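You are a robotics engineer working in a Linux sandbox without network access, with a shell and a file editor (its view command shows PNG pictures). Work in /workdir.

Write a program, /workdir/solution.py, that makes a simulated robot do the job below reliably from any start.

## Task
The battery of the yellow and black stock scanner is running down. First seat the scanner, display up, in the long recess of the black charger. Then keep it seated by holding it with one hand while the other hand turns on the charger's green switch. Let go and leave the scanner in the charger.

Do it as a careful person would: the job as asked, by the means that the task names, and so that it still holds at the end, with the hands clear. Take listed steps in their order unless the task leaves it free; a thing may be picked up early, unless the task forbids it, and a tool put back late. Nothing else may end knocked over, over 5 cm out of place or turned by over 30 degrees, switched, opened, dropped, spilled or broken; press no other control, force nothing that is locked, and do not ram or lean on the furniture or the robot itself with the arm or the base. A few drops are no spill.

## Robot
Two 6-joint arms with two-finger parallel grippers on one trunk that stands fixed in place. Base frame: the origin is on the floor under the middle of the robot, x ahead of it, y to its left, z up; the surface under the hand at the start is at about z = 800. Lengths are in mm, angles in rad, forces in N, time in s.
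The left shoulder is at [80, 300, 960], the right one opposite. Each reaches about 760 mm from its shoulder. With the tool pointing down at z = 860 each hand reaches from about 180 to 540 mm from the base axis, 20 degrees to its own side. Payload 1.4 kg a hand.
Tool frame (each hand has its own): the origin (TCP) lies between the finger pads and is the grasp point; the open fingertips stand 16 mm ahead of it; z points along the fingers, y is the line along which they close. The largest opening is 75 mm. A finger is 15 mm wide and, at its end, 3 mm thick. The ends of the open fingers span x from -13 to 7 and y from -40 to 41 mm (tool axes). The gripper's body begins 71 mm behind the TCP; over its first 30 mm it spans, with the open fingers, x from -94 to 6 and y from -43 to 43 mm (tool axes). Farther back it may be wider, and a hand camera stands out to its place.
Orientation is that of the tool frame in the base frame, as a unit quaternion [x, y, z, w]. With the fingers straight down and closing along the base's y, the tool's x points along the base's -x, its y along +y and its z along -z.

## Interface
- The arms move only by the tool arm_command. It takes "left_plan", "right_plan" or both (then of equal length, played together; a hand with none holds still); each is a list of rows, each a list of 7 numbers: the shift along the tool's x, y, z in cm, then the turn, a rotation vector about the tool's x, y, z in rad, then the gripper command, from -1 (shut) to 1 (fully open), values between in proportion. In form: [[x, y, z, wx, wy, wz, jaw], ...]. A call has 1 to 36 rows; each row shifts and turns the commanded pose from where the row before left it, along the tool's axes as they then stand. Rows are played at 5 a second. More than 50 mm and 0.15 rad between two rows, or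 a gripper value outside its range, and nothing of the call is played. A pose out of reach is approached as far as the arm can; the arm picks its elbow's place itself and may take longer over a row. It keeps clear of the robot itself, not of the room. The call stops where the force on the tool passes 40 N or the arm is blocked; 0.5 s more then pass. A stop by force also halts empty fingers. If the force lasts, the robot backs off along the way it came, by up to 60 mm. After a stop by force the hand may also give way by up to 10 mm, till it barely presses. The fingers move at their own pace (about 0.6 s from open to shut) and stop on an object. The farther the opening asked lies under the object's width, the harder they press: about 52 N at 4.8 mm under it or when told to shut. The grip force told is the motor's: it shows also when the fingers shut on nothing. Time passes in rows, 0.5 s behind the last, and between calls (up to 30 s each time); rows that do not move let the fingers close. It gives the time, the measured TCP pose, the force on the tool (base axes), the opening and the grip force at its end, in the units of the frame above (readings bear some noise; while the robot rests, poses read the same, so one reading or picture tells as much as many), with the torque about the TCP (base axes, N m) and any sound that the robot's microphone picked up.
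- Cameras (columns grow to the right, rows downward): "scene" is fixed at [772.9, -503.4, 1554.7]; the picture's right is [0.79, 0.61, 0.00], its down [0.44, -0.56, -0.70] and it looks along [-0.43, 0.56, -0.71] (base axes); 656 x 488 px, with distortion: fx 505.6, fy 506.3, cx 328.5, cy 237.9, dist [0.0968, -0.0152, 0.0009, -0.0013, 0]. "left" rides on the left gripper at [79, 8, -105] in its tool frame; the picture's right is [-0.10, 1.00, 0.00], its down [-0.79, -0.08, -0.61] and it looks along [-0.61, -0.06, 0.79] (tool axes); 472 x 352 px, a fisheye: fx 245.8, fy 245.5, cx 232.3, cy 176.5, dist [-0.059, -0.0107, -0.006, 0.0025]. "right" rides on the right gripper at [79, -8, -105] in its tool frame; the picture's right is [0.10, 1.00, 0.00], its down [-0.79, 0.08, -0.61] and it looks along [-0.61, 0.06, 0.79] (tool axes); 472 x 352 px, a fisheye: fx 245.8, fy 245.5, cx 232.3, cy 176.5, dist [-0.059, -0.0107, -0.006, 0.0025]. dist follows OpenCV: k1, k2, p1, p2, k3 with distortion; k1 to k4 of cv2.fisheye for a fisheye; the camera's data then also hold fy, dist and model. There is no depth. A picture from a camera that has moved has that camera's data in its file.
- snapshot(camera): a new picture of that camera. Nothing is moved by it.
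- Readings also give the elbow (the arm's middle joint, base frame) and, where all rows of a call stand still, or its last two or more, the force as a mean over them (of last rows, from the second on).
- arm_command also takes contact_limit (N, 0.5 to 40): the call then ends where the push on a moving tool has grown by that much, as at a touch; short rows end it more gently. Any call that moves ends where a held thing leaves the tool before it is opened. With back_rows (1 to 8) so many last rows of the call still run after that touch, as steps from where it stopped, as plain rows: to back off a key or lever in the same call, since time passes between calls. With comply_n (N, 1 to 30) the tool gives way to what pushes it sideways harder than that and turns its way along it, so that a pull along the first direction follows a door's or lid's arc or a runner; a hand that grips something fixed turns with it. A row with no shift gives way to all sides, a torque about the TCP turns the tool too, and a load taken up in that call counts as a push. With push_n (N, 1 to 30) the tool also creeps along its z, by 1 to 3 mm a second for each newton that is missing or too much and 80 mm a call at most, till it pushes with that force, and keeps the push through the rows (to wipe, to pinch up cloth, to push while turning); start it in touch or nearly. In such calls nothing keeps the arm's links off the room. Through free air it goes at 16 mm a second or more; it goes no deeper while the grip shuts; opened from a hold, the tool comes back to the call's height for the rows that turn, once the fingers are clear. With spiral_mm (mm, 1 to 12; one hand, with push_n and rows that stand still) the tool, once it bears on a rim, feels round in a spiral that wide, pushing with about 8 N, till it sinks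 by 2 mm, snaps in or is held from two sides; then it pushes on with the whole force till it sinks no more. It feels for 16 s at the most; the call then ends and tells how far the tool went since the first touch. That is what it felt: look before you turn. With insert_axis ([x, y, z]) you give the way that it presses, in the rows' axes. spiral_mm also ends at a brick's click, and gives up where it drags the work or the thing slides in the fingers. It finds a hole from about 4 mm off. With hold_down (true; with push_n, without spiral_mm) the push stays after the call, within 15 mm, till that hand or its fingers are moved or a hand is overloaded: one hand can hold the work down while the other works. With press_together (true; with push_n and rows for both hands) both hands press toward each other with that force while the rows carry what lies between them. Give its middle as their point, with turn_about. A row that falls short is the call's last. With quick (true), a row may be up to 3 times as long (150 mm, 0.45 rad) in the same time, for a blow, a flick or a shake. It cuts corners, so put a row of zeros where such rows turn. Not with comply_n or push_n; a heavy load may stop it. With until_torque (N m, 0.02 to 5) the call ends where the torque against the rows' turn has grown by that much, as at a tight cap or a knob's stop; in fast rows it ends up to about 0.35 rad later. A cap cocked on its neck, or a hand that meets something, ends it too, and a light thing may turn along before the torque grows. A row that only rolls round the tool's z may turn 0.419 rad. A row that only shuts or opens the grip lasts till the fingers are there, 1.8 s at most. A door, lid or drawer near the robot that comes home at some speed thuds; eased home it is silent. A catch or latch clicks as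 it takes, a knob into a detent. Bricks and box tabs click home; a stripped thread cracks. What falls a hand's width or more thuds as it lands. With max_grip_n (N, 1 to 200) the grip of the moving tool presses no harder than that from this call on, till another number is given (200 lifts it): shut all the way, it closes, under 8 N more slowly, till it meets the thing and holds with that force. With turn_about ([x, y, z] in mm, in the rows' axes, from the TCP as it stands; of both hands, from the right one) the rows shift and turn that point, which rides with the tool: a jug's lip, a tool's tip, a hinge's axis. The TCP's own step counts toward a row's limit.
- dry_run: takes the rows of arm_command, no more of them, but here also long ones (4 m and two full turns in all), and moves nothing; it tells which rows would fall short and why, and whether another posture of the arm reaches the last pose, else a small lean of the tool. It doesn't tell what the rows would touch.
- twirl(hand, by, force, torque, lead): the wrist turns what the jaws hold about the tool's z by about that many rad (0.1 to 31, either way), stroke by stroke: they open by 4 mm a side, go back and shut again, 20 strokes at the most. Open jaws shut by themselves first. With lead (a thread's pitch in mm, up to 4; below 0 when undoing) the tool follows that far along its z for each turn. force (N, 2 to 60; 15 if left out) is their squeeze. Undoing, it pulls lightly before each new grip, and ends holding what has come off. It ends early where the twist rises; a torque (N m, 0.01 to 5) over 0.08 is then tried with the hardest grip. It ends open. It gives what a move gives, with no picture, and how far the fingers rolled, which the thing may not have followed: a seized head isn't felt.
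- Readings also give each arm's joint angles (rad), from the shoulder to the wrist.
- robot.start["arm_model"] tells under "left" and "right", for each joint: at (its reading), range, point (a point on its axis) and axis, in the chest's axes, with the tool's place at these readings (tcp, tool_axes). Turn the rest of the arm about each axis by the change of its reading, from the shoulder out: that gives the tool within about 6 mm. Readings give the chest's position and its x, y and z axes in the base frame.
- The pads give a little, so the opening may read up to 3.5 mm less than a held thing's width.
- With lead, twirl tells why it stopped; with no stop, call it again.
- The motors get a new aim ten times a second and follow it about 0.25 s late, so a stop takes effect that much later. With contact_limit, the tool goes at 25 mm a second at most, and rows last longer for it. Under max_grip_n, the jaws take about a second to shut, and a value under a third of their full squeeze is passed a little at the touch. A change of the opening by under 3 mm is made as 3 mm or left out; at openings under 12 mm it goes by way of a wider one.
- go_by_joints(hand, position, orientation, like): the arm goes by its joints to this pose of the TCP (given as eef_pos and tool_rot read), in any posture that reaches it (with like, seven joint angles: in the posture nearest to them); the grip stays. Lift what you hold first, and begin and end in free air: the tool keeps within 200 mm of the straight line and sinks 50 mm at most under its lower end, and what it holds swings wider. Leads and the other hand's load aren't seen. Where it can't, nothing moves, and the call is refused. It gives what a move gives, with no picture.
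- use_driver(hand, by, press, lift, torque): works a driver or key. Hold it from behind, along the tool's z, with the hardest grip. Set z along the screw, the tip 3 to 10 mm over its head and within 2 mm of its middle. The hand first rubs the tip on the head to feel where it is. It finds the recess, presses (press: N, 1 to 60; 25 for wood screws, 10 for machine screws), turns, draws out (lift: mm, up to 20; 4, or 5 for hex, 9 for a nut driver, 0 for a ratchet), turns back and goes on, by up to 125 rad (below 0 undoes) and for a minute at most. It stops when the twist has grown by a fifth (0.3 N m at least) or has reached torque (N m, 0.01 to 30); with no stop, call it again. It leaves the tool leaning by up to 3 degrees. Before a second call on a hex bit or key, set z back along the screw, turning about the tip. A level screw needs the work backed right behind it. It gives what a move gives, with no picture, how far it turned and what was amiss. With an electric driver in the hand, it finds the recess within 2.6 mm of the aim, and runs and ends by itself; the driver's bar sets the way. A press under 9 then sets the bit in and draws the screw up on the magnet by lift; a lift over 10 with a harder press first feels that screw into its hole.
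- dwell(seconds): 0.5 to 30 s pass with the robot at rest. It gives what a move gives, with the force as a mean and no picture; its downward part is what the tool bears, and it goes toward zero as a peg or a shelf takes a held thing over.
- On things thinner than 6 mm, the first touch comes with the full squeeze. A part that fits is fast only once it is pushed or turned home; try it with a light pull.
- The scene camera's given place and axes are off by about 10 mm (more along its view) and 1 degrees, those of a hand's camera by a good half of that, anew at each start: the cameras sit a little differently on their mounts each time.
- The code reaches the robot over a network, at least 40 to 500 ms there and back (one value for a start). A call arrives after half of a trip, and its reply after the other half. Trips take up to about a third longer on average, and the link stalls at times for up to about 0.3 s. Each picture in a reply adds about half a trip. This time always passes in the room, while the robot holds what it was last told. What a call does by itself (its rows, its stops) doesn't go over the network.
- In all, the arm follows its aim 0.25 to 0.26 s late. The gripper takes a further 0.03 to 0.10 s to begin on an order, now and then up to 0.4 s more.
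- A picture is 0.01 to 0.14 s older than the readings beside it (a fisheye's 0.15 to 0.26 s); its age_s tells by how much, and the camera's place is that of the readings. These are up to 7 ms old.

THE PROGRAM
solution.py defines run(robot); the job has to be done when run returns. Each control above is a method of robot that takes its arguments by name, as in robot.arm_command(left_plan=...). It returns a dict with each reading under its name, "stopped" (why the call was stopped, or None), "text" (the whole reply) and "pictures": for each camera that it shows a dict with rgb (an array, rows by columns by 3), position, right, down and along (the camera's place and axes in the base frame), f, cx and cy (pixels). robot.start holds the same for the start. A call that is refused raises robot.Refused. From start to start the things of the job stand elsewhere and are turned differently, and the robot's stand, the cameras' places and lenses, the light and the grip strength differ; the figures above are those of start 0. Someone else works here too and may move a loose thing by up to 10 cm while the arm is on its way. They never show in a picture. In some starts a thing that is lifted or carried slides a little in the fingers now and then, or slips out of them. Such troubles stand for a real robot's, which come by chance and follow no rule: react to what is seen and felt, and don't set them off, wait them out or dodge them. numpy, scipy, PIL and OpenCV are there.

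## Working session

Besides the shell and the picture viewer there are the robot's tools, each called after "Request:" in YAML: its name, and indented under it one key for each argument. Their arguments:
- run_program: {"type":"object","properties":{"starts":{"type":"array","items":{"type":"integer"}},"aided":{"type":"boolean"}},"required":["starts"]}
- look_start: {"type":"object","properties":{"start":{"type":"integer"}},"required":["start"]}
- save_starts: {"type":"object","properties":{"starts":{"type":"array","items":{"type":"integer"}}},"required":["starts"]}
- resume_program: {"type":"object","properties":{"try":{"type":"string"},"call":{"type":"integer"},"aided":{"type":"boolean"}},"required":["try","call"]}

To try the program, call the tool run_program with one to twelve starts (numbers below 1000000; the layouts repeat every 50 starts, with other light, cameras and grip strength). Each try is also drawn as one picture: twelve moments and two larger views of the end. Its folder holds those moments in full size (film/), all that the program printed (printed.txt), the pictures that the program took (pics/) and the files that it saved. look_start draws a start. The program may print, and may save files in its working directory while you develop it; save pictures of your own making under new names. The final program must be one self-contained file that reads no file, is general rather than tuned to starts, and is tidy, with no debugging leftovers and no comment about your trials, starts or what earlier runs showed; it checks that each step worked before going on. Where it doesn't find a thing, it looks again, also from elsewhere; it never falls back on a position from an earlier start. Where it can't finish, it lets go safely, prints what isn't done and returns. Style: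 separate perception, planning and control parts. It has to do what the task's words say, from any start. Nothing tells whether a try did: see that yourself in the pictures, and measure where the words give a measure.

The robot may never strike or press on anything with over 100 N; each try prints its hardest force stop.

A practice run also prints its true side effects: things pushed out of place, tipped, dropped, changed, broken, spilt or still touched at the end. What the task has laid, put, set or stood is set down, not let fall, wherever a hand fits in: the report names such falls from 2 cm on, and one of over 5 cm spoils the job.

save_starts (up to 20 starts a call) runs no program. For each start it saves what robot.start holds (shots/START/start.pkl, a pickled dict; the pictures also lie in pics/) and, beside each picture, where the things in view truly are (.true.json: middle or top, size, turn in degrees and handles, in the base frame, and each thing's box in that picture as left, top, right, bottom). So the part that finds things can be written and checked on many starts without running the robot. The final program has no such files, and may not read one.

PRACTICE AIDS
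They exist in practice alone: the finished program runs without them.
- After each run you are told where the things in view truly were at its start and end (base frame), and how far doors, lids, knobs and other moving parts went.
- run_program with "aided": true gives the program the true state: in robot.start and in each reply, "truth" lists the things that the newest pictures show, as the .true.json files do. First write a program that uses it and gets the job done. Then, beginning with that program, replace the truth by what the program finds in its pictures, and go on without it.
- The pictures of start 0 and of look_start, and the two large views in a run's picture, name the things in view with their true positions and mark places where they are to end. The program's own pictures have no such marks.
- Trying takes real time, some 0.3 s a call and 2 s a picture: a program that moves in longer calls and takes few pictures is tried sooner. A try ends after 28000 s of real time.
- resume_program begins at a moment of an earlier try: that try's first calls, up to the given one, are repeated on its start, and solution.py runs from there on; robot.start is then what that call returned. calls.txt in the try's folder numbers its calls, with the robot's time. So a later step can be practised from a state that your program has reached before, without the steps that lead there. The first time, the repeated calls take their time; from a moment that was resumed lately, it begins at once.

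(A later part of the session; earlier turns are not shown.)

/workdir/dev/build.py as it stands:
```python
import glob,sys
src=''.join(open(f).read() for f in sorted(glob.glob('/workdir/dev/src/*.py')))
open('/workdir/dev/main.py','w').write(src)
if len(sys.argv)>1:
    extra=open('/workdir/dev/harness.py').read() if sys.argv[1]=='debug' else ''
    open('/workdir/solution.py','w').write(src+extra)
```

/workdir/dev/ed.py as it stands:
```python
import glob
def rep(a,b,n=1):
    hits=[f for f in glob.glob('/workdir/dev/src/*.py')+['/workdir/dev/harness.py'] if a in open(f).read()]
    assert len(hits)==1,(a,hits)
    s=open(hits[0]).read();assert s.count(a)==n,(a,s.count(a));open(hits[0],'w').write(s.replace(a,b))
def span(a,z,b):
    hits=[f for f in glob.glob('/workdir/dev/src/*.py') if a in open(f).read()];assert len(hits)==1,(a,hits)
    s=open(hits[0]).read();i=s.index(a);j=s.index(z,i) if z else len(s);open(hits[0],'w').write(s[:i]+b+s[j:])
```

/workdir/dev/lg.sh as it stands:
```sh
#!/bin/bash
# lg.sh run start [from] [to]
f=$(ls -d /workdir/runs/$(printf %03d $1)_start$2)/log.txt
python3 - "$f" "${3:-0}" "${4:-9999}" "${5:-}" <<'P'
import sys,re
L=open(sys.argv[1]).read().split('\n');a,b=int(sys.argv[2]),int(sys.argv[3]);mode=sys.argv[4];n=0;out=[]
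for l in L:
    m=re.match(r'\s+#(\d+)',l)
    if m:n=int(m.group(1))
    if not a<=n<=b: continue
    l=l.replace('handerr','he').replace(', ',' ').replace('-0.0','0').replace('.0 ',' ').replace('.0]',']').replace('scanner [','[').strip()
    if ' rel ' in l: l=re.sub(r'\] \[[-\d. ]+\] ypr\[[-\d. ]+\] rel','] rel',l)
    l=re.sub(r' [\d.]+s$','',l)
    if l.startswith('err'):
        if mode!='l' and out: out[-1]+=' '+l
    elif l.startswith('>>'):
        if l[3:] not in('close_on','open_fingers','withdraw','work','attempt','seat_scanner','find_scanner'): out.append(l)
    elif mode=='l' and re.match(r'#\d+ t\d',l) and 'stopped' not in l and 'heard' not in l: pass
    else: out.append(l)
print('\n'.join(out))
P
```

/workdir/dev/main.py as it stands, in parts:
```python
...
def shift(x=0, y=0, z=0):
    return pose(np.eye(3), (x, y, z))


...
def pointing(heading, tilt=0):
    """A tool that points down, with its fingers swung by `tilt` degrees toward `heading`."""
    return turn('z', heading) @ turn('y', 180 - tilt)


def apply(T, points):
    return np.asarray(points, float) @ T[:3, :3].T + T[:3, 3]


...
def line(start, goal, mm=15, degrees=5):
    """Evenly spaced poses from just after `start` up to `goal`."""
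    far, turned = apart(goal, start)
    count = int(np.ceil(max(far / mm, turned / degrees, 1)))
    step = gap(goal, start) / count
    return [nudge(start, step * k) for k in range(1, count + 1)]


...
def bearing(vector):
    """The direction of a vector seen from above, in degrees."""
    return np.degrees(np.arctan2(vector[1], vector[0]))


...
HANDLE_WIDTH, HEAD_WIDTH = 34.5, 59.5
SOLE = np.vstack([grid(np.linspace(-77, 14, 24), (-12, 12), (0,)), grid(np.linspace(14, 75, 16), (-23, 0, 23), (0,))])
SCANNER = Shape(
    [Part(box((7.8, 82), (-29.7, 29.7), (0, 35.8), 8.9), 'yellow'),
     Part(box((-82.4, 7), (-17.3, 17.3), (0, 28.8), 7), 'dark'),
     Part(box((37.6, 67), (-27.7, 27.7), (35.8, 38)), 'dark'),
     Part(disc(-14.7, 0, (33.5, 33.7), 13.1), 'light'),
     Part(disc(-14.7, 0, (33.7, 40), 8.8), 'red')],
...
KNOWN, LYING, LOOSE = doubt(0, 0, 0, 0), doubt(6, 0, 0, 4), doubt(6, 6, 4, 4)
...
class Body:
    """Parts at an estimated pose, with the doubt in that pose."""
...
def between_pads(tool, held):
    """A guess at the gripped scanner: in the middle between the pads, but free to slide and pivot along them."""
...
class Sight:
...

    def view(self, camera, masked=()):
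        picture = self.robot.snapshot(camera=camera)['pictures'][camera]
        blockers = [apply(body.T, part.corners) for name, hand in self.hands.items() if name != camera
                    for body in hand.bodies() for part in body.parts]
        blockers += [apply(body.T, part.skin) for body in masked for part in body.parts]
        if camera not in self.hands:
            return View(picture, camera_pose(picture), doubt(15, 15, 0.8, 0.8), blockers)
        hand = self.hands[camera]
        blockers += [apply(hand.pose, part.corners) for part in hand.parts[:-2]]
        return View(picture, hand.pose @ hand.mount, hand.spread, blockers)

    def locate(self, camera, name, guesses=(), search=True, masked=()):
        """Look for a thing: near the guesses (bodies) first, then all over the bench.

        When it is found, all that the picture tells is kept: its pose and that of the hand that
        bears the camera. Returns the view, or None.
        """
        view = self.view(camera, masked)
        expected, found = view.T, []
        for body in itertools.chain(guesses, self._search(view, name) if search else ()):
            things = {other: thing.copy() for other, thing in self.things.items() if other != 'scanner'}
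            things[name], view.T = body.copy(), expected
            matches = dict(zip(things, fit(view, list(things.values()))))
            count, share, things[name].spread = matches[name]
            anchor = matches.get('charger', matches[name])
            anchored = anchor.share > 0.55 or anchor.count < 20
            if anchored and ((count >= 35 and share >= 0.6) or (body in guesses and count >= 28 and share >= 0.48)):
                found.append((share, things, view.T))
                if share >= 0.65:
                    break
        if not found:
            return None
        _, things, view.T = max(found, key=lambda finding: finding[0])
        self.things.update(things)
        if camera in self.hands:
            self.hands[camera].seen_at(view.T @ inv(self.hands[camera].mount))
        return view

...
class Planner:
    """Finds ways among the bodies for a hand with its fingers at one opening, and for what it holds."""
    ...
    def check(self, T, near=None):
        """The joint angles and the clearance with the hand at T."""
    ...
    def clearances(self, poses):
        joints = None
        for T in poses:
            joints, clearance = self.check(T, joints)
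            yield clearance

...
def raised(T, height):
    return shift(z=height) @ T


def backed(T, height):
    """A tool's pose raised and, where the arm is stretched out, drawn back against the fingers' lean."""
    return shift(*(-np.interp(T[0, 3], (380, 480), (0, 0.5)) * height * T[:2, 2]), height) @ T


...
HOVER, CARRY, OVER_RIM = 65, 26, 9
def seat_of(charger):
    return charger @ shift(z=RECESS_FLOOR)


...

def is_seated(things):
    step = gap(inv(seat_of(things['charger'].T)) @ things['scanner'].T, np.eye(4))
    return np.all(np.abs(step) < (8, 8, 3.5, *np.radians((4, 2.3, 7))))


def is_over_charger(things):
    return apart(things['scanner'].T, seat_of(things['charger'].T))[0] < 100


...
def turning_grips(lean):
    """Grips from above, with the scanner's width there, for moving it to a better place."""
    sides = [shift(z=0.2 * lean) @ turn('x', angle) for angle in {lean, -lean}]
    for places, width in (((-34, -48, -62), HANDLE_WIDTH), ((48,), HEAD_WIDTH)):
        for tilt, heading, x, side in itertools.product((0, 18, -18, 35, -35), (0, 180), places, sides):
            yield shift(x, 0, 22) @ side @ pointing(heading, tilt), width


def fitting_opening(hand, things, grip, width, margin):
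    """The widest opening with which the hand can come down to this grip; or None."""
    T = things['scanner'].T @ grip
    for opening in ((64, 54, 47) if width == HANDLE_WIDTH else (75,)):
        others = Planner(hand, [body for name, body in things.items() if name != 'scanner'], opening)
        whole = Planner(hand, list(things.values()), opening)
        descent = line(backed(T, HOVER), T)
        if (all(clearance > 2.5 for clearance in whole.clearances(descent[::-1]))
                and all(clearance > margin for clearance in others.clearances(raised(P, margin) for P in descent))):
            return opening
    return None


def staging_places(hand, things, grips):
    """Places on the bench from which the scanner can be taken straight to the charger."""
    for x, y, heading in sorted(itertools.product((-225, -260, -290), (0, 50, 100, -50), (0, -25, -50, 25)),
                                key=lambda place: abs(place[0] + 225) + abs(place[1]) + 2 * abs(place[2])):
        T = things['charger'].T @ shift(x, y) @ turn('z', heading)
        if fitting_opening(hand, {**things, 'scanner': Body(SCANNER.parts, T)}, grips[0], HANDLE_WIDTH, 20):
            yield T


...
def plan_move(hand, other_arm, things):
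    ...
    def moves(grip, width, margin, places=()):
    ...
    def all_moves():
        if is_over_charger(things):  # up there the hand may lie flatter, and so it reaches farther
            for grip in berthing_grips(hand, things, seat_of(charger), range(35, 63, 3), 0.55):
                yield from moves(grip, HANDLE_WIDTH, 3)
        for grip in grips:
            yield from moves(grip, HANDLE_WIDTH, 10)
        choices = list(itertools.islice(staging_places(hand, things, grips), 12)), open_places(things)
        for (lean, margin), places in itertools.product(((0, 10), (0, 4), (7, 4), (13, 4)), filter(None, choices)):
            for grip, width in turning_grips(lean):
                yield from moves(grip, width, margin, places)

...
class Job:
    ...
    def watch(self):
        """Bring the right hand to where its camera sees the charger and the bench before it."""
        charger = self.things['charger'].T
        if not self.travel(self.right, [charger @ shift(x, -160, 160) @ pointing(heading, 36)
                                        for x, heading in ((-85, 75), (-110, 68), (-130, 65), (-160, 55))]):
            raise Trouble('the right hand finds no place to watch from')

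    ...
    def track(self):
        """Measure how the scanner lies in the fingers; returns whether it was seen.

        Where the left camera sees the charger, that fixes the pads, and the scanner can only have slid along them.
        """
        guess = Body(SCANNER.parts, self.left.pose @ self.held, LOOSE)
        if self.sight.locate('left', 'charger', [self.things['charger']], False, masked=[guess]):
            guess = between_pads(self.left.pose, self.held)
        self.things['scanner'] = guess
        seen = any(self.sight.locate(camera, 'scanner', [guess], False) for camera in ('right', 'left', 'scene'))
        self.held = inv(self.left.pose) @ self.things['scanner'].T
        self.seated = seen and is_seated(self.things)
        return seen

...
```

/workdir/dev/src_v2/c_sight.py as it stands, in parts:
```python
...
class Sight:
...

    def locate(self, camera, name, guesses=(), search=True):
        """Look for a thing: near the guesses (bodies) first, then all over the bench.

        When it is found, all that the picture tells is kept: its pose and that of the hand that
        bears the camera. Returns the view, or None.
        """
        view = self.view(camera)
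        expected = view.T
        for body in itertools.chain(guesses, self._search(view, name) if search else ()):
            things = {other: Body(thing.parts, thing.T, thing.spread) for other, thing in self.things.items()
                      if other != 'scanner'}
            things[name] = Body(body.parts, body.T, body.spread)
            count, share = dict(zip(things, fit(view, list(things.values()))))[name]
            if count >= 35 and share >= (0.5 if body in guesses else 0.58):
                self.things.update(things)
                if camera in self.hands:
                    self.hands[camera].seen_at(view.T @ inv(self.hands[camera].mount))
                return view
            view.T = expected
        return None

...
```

```bash
cd /workdir/dev; cat > e4.py <<'P'
from ed import *
rep("charger @ shift(x, -160, 160) @ pointing(heading, 36)","charger @ shift(x, -160, 170) @ pointing(heading, 42)")
span("def is_seated(things)","def is_over_charger",'''def is_seated(things):
    """Whether the scanner lies in line with the recess, and nowhere as high as the rim would prop it."""
    T = inv(seat_of(things['charger'].T)) @ things['scanner'].T
    return np.abs(T[:2, 3]).max() < 8 and abs(bearing(T[:3, 0])) < 7 and apply(T, SOLE)[:, 2].max() < 5.5


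''')
span("def fitting_opening","def staging_places",'''def fitting_opening(hand, things, grip, width, margin):
    """The widest opening with which the hand can come down to this grip and shut on it; or None."""
    T = things['scanner'].T @ grip
    descent = line(backed(T, HOVER), T)
    if Planner(hand, [things['scanner']], round(width) + 10).check(T)[1] < 3:
        return None
    for opening in ((64, 54, 47) if width == HANDLE_WIDTH else (75,)):
        others = Planner(hand, [body for name, body in things.items() if name != 'scanner'], opening)
        whole = Planner(hand, list(things.values()), opening)
        if (all(clearance > min(margin, 2.5) for clearance in whole.clearances(descent[::-1]))
                and all(clearance > margin for clearance in others.clearances(raised(P, margin) for P in descent))):
            return opening
    return None


''')
rep("yield from moves(grip, HANDLE_WIDTH, 3)","yield from moves(grip, HANDLE_WIDTH, 1.5)")
rep("def locate(self, camera, name, guesses=(), search=True, masked=()):","def locate(self, camera, name, guesses=(), search=True):")
rep("        view = self.view(camera, masked)\n","        view = self.view(camera, [self.things['scanner']] if name != 'scanner' and 'scanner' in self.things else [])\n")
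rep("def view(self, camera, masked=()):","def view(self, camera, masked):")
span("        guess = Body(SCANNER.parts, self.left.pose @ self.held, LOOSE)","        self.held = inv(self.left.pose) @ self.things['scanner'].T\n        self.seated",'''        self.things['scanner'] = Body(SCANNER.parts, self.left.pose @ self.held, LOOSE)
        if self.sight.locate('left', 'charger', [self.things['charger']], False):
            self.things['scanner'] = between_pads(self.left.pose, self.held)
        guesses = [self.things['scanner']]
        seen = any(self.sight.locate(camera, 'scanner', guesses, False) for camera in ('right', 'left', 'scene'))
''')
P
python3 e4.py; python3 build.py debug; export OMP_NUM_THREADS=1 OPENBLAS_NUM_THREADS=1; time python3 q5.py r 0 150
```

```text
BAD 4s 35 sc [579.0, 106.0] 60: the hand finds no way to the scanner
BAD 4s 85 sc [579.0, 106.0] 60: the hand finds no way to the scanner
BAD 5s 123 sc [640.0, 179.0] 105: the hand finds no way to the scanner
147 150 grasps [ 0 36 91 20]
real	1m57.745s
user	3m34.436s
sys	0m3.949s
```

```bash
cd /workdir/dev; cat > e5.py <<'P'
from ed import *
rep("""    if Planner(hand, [things['scanner']], round(width) + 10).check(T)[1] < 3:
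        return None
""","")
rep("come down to this grip and shut on it; or None","come down to this grip; or None")
rep("""            yield shift(x, 0, 22) @ side @ pointing(heading, tilt), width
""","""            fouls_head = width == HANDLE_WIDTH and heading == 0 and tilt < 0  # with the fingers' broad roots
            if not fouls_head:
                yield shift(x, 0, 22) @ side @ pointing(heading, tilt), width
""")
P
python3 e5.py; python3 build.py debug; export OMP_NUM_THREADS=1 OPENBLAS_NUM_THREADS=1; python3 q5.py 35 85 135 235 23 73 123; ./lg.sh 14 85 0 40 | cut -c1-160 | sed -e 's/ he\[.*//' | tail -n +9
```

```text
OK  7s 35 sc [579.0, 106.0] 60: -34[9, -34, -16]->(-225,0,0) -45[0, -51, 0]->b1 -54[0, -62, 0]->b0
OK  7s 85 sc [579.0, 106.0] 60: -34[9, -34, -16]->(-225,0,0) -45[0, -53, 0]->b1 -54[0, -62, 0]->b0
OK  1s 135 sc [517.0, 67.0] 63: -34[0, 0, 0]->(-260,0,0) -62[0, -53, 0]->b0
OK  1s 235 sc [530.0, 166.0] 58: -34[0, -18, 0]->(-225,0,0) -62[0, -53, 0]->b1 -62[0, -62, 0]->b0
OK  2s 23 sc [590.0, 205.0] 108: -34[180, -35, 0]->(-318,70,45) -34[0, 0, 0]->(-260,0,0) -62[0, -53, 0]->b0
OK  2s 73 sc [590.0, 205.0] 108: -34[180, -35, 0]->(-318,70,45) -34[0, 0, 0]->(-260,0,0) -62[0, -53, 0]->b0
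OK  7s 123 sc [640.0, 179.0] 105: -34[171, -34, 16]->(-318,70,45) -45[0, -53, 0]->b0
7 7 grasps [0 0 2 5]
#7 t20 right 22r  pos[567 -203.7 965.6] F[-6.7 -0.4 -1.1] op75 g0 q3 0.763 err [-0.3 -0.2 -1.8 -0.1 0.4 -0.3]
#8 look left [124/0.91 97/0.84 77/0.89] rel [-107.4 156 0] ypr[59 0 0] ERR [1.6 0 0] tilt0
PLAN grip [-34 0 24.6] ypr[9 -34 -15.7] open 47 place [470.8 -44.4 800] ypr[0.5 0 0]
>> grasp
#9 t30 left 3r  pos[328.4 158.4 1023.6] F[-0.5 1.4 -1.5] op47 g0 q3 1.686
#10 t36 left 21r  pos[551.6 72.5 893.2] F[-5.5 3.7 -1] op47 g0 q3 0.644 err [-1.5 0.7 -0.1 0.2 0.5 -0.3]
#11 look left [89/0.92 55/0.95 105/0.65] [89/0.92 55/0.95 106/0.65] rel [-108.2 156.6 0] ypr[60.1 0 0] ERR [0.8 0.6 0] tilt0
#12 t39 left 4r  pos[553 70.1 882.8] F[-4.7 2.4 -0.1] op47 g0 q3 0.646 err [-0.2 0.5 -3.3 0.4 0.1 0.2]
#13 look left [91/0.94 41/0.89 114/0.70] rel [-108.3 156.6 0] ypr[59.8 0 0] ERR [0.7 0.6 0] tilt0
#14 t42 left 6r  pos[558.9 70.9 859.6] F[4 -2.6 0.3] op47 g0.1 q3 0.78 err [1 -2.3 2.1 -0.4 -0.5 0.2]
#15 t44 left 3r  pos[557 74.2 856.7] F[1.3 -1.5 -0.6] op47 g0 q3 0.791 err [-0.9 1 -0.6 0.2 0.1 0.3]
#16 look left [106/0.95 32/0.89 90/0.58] [106/0.95 32/0.89 90/0.58] [106/0.95 29/0.83 24/0.16] [105/0.95 31/0.86 31/0.19] rel [-107.9 156.3 0] ypr[59.8 0 0] ERR
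#17 t49 left 9r  pos[566.2 83 819.6] F[0.8 -2.2 3.7] op47 g0 q3 0.86 err [-0.3 0.7 -2.2 0.3 0.3 -0.3]
#18 t50 left 3r  pos[564.4 82.2 820.5] F[-2.8 2.1 -0.2] op47 g0.2 q3 0.857 err [-2.1 -0.1 -1.3 0.2 0.6 -0.3]
#19 t52 left 3r  pos[567.4 82.2 822] F[-2.7 1.4 -1.5] op47 g0.1 q3 0.85 err [0.9 -0.1 0.1 -0.1 -0.1 0]
#20 t54 left 3r  pos[567.4 82.2 827.5] F[-3.4 1.6 -0.2] op35.8 g52.9 q3 0.845
>> lift
#21 t56 left 7r  pos[565.9 83.8 843.4] F[0.7 -1.3 -3.6] op35.8 g52.4 q3 0.777 err [-1.5 1.6 -10 0.3 0.7 0]
#22 t58 left 4r  pos[569.1 81.4 856.3] F[1.2 -0.7 -2.7] op35.8 g52.4 q3 0.733 err [1.7 -0.8 2.7 -0.1 -0.1 0.1]
#23 look left charger [82/0.89 42/0.78] [695.8 -42.2 800] ypr[0.5 0 0]
#24 look right [227/0.86 3/0.60 32/0.86] rel [-99.6 156 34.4] ypr[60.7 -1.9 -13.3] ERR [1.5 1.5 -0.1] tilt13
#25 t68 left 36r  pos[433.4 -44.5 847.7] F[6.5 -9.9 -2.4] op35.8 g52.2 q3 1.304
#26 t70 left 4r  pos[432.8 -44.9 847.5] F[4 -4.8 -2.5] op35.8 g52.5 q3 1.307 err [0.8 1.4 -0.5 -0.1 -0.1 0.4] 2 stops
>> set_down
#27 t73 left 9r  pos[431.7 -46.4 825.8] F[-1.1 0.6 0.5] op35.8 g52.2 q3 1.356 err [-0.3 -0.1 3.8 -0.2 -0.3 -0.3]
#28 t75 left 4r  pos[431.7 -45.3 822.8] F[-4.7 3.8 3.1] op35.8 g52.6 q3 1.353 err [-0.3 1 0.8 -0.1 0.2 -0.1]
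#29 t76 left 3r  pos[431.4 -45.7 823.1] F[-1.3 2.2 1.2] op35.8 g52.9 q3 1.353 err [-0.3 -0.4 0.3 0 0 0]
#30 t78 left 3r  pos[431.5 -45.7 823.1] F[-3.1 4 1.2] op48.7 g0 q3 1.351
#31 t81 left 12r  pos[418.4 -44.9 895.2] F[0 1 -2.4] op48.7 g0 q3 1.241 err [-1.8 0.8 -2.5 0.1 0.4 -0.2]
#32 look left [76/0.89 39/0.95 141/0.81] rel [-227.6 -0.4 0] ypr[-0.3 0 0] ERR [0.4 0.6 0] tilt0
PLAN grip [-54 0 21] ypr[0 -53 0] open 64 place []
>> grasp
#33 t85 left 3r  pos[418.8 -45.2 897.8] F[0.2 1.1 -1.1] op63.8 g0 q3 1.239
#34 t88 left 8r  pos[402.3 -44.9 880.2] F[0.4 -1.3 -0.8] op63.8 g0 q3 1.719 err [-0.2 1.2 -1.2 0.1 0.3 -0.2]
#35 look left [82/0.87 44/0.76 93/0.72] rel [-227.1 -0.7 0] ypr[-0.1 0 0] ERR [0.9 0.3 0] tilt0
#36 t91 left 3r  pos[402.4 -46.7 881.6] F[-2.4 4.9 0] op63.8 g0 q3 1.714 err [-1.5 0.2 0.5 0 -0.1 0]
#37 look left [80/0.85 44/0.79 93/0.72] rel [-227.2 -1 0] ypr[-0.1 0 0] ERR [0.8 0 0] tilt0
#38 t94 left 7r  pos[407.6 -49.4 853.7] F[-0.1 -0.3 1.3] op63.8 g0 q3 1.737 err [-0.3 -2.3 1.6 0.1 -0.4 0]
#39 look left [60/0.78 40/0.83 86/0.70] rel [-227.5 -1.1 0] ypr[0 0 0] ERR [0.5 -0.1 0] tilt0
#40 t98 left 8r  pos[413.6 -44.8 814.8] F[-1.3 0.4 1.4] op63.8 g0.1 q3 1.778 err [-0.5 0.8 -1.2 0.1 -0.1 0]
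```

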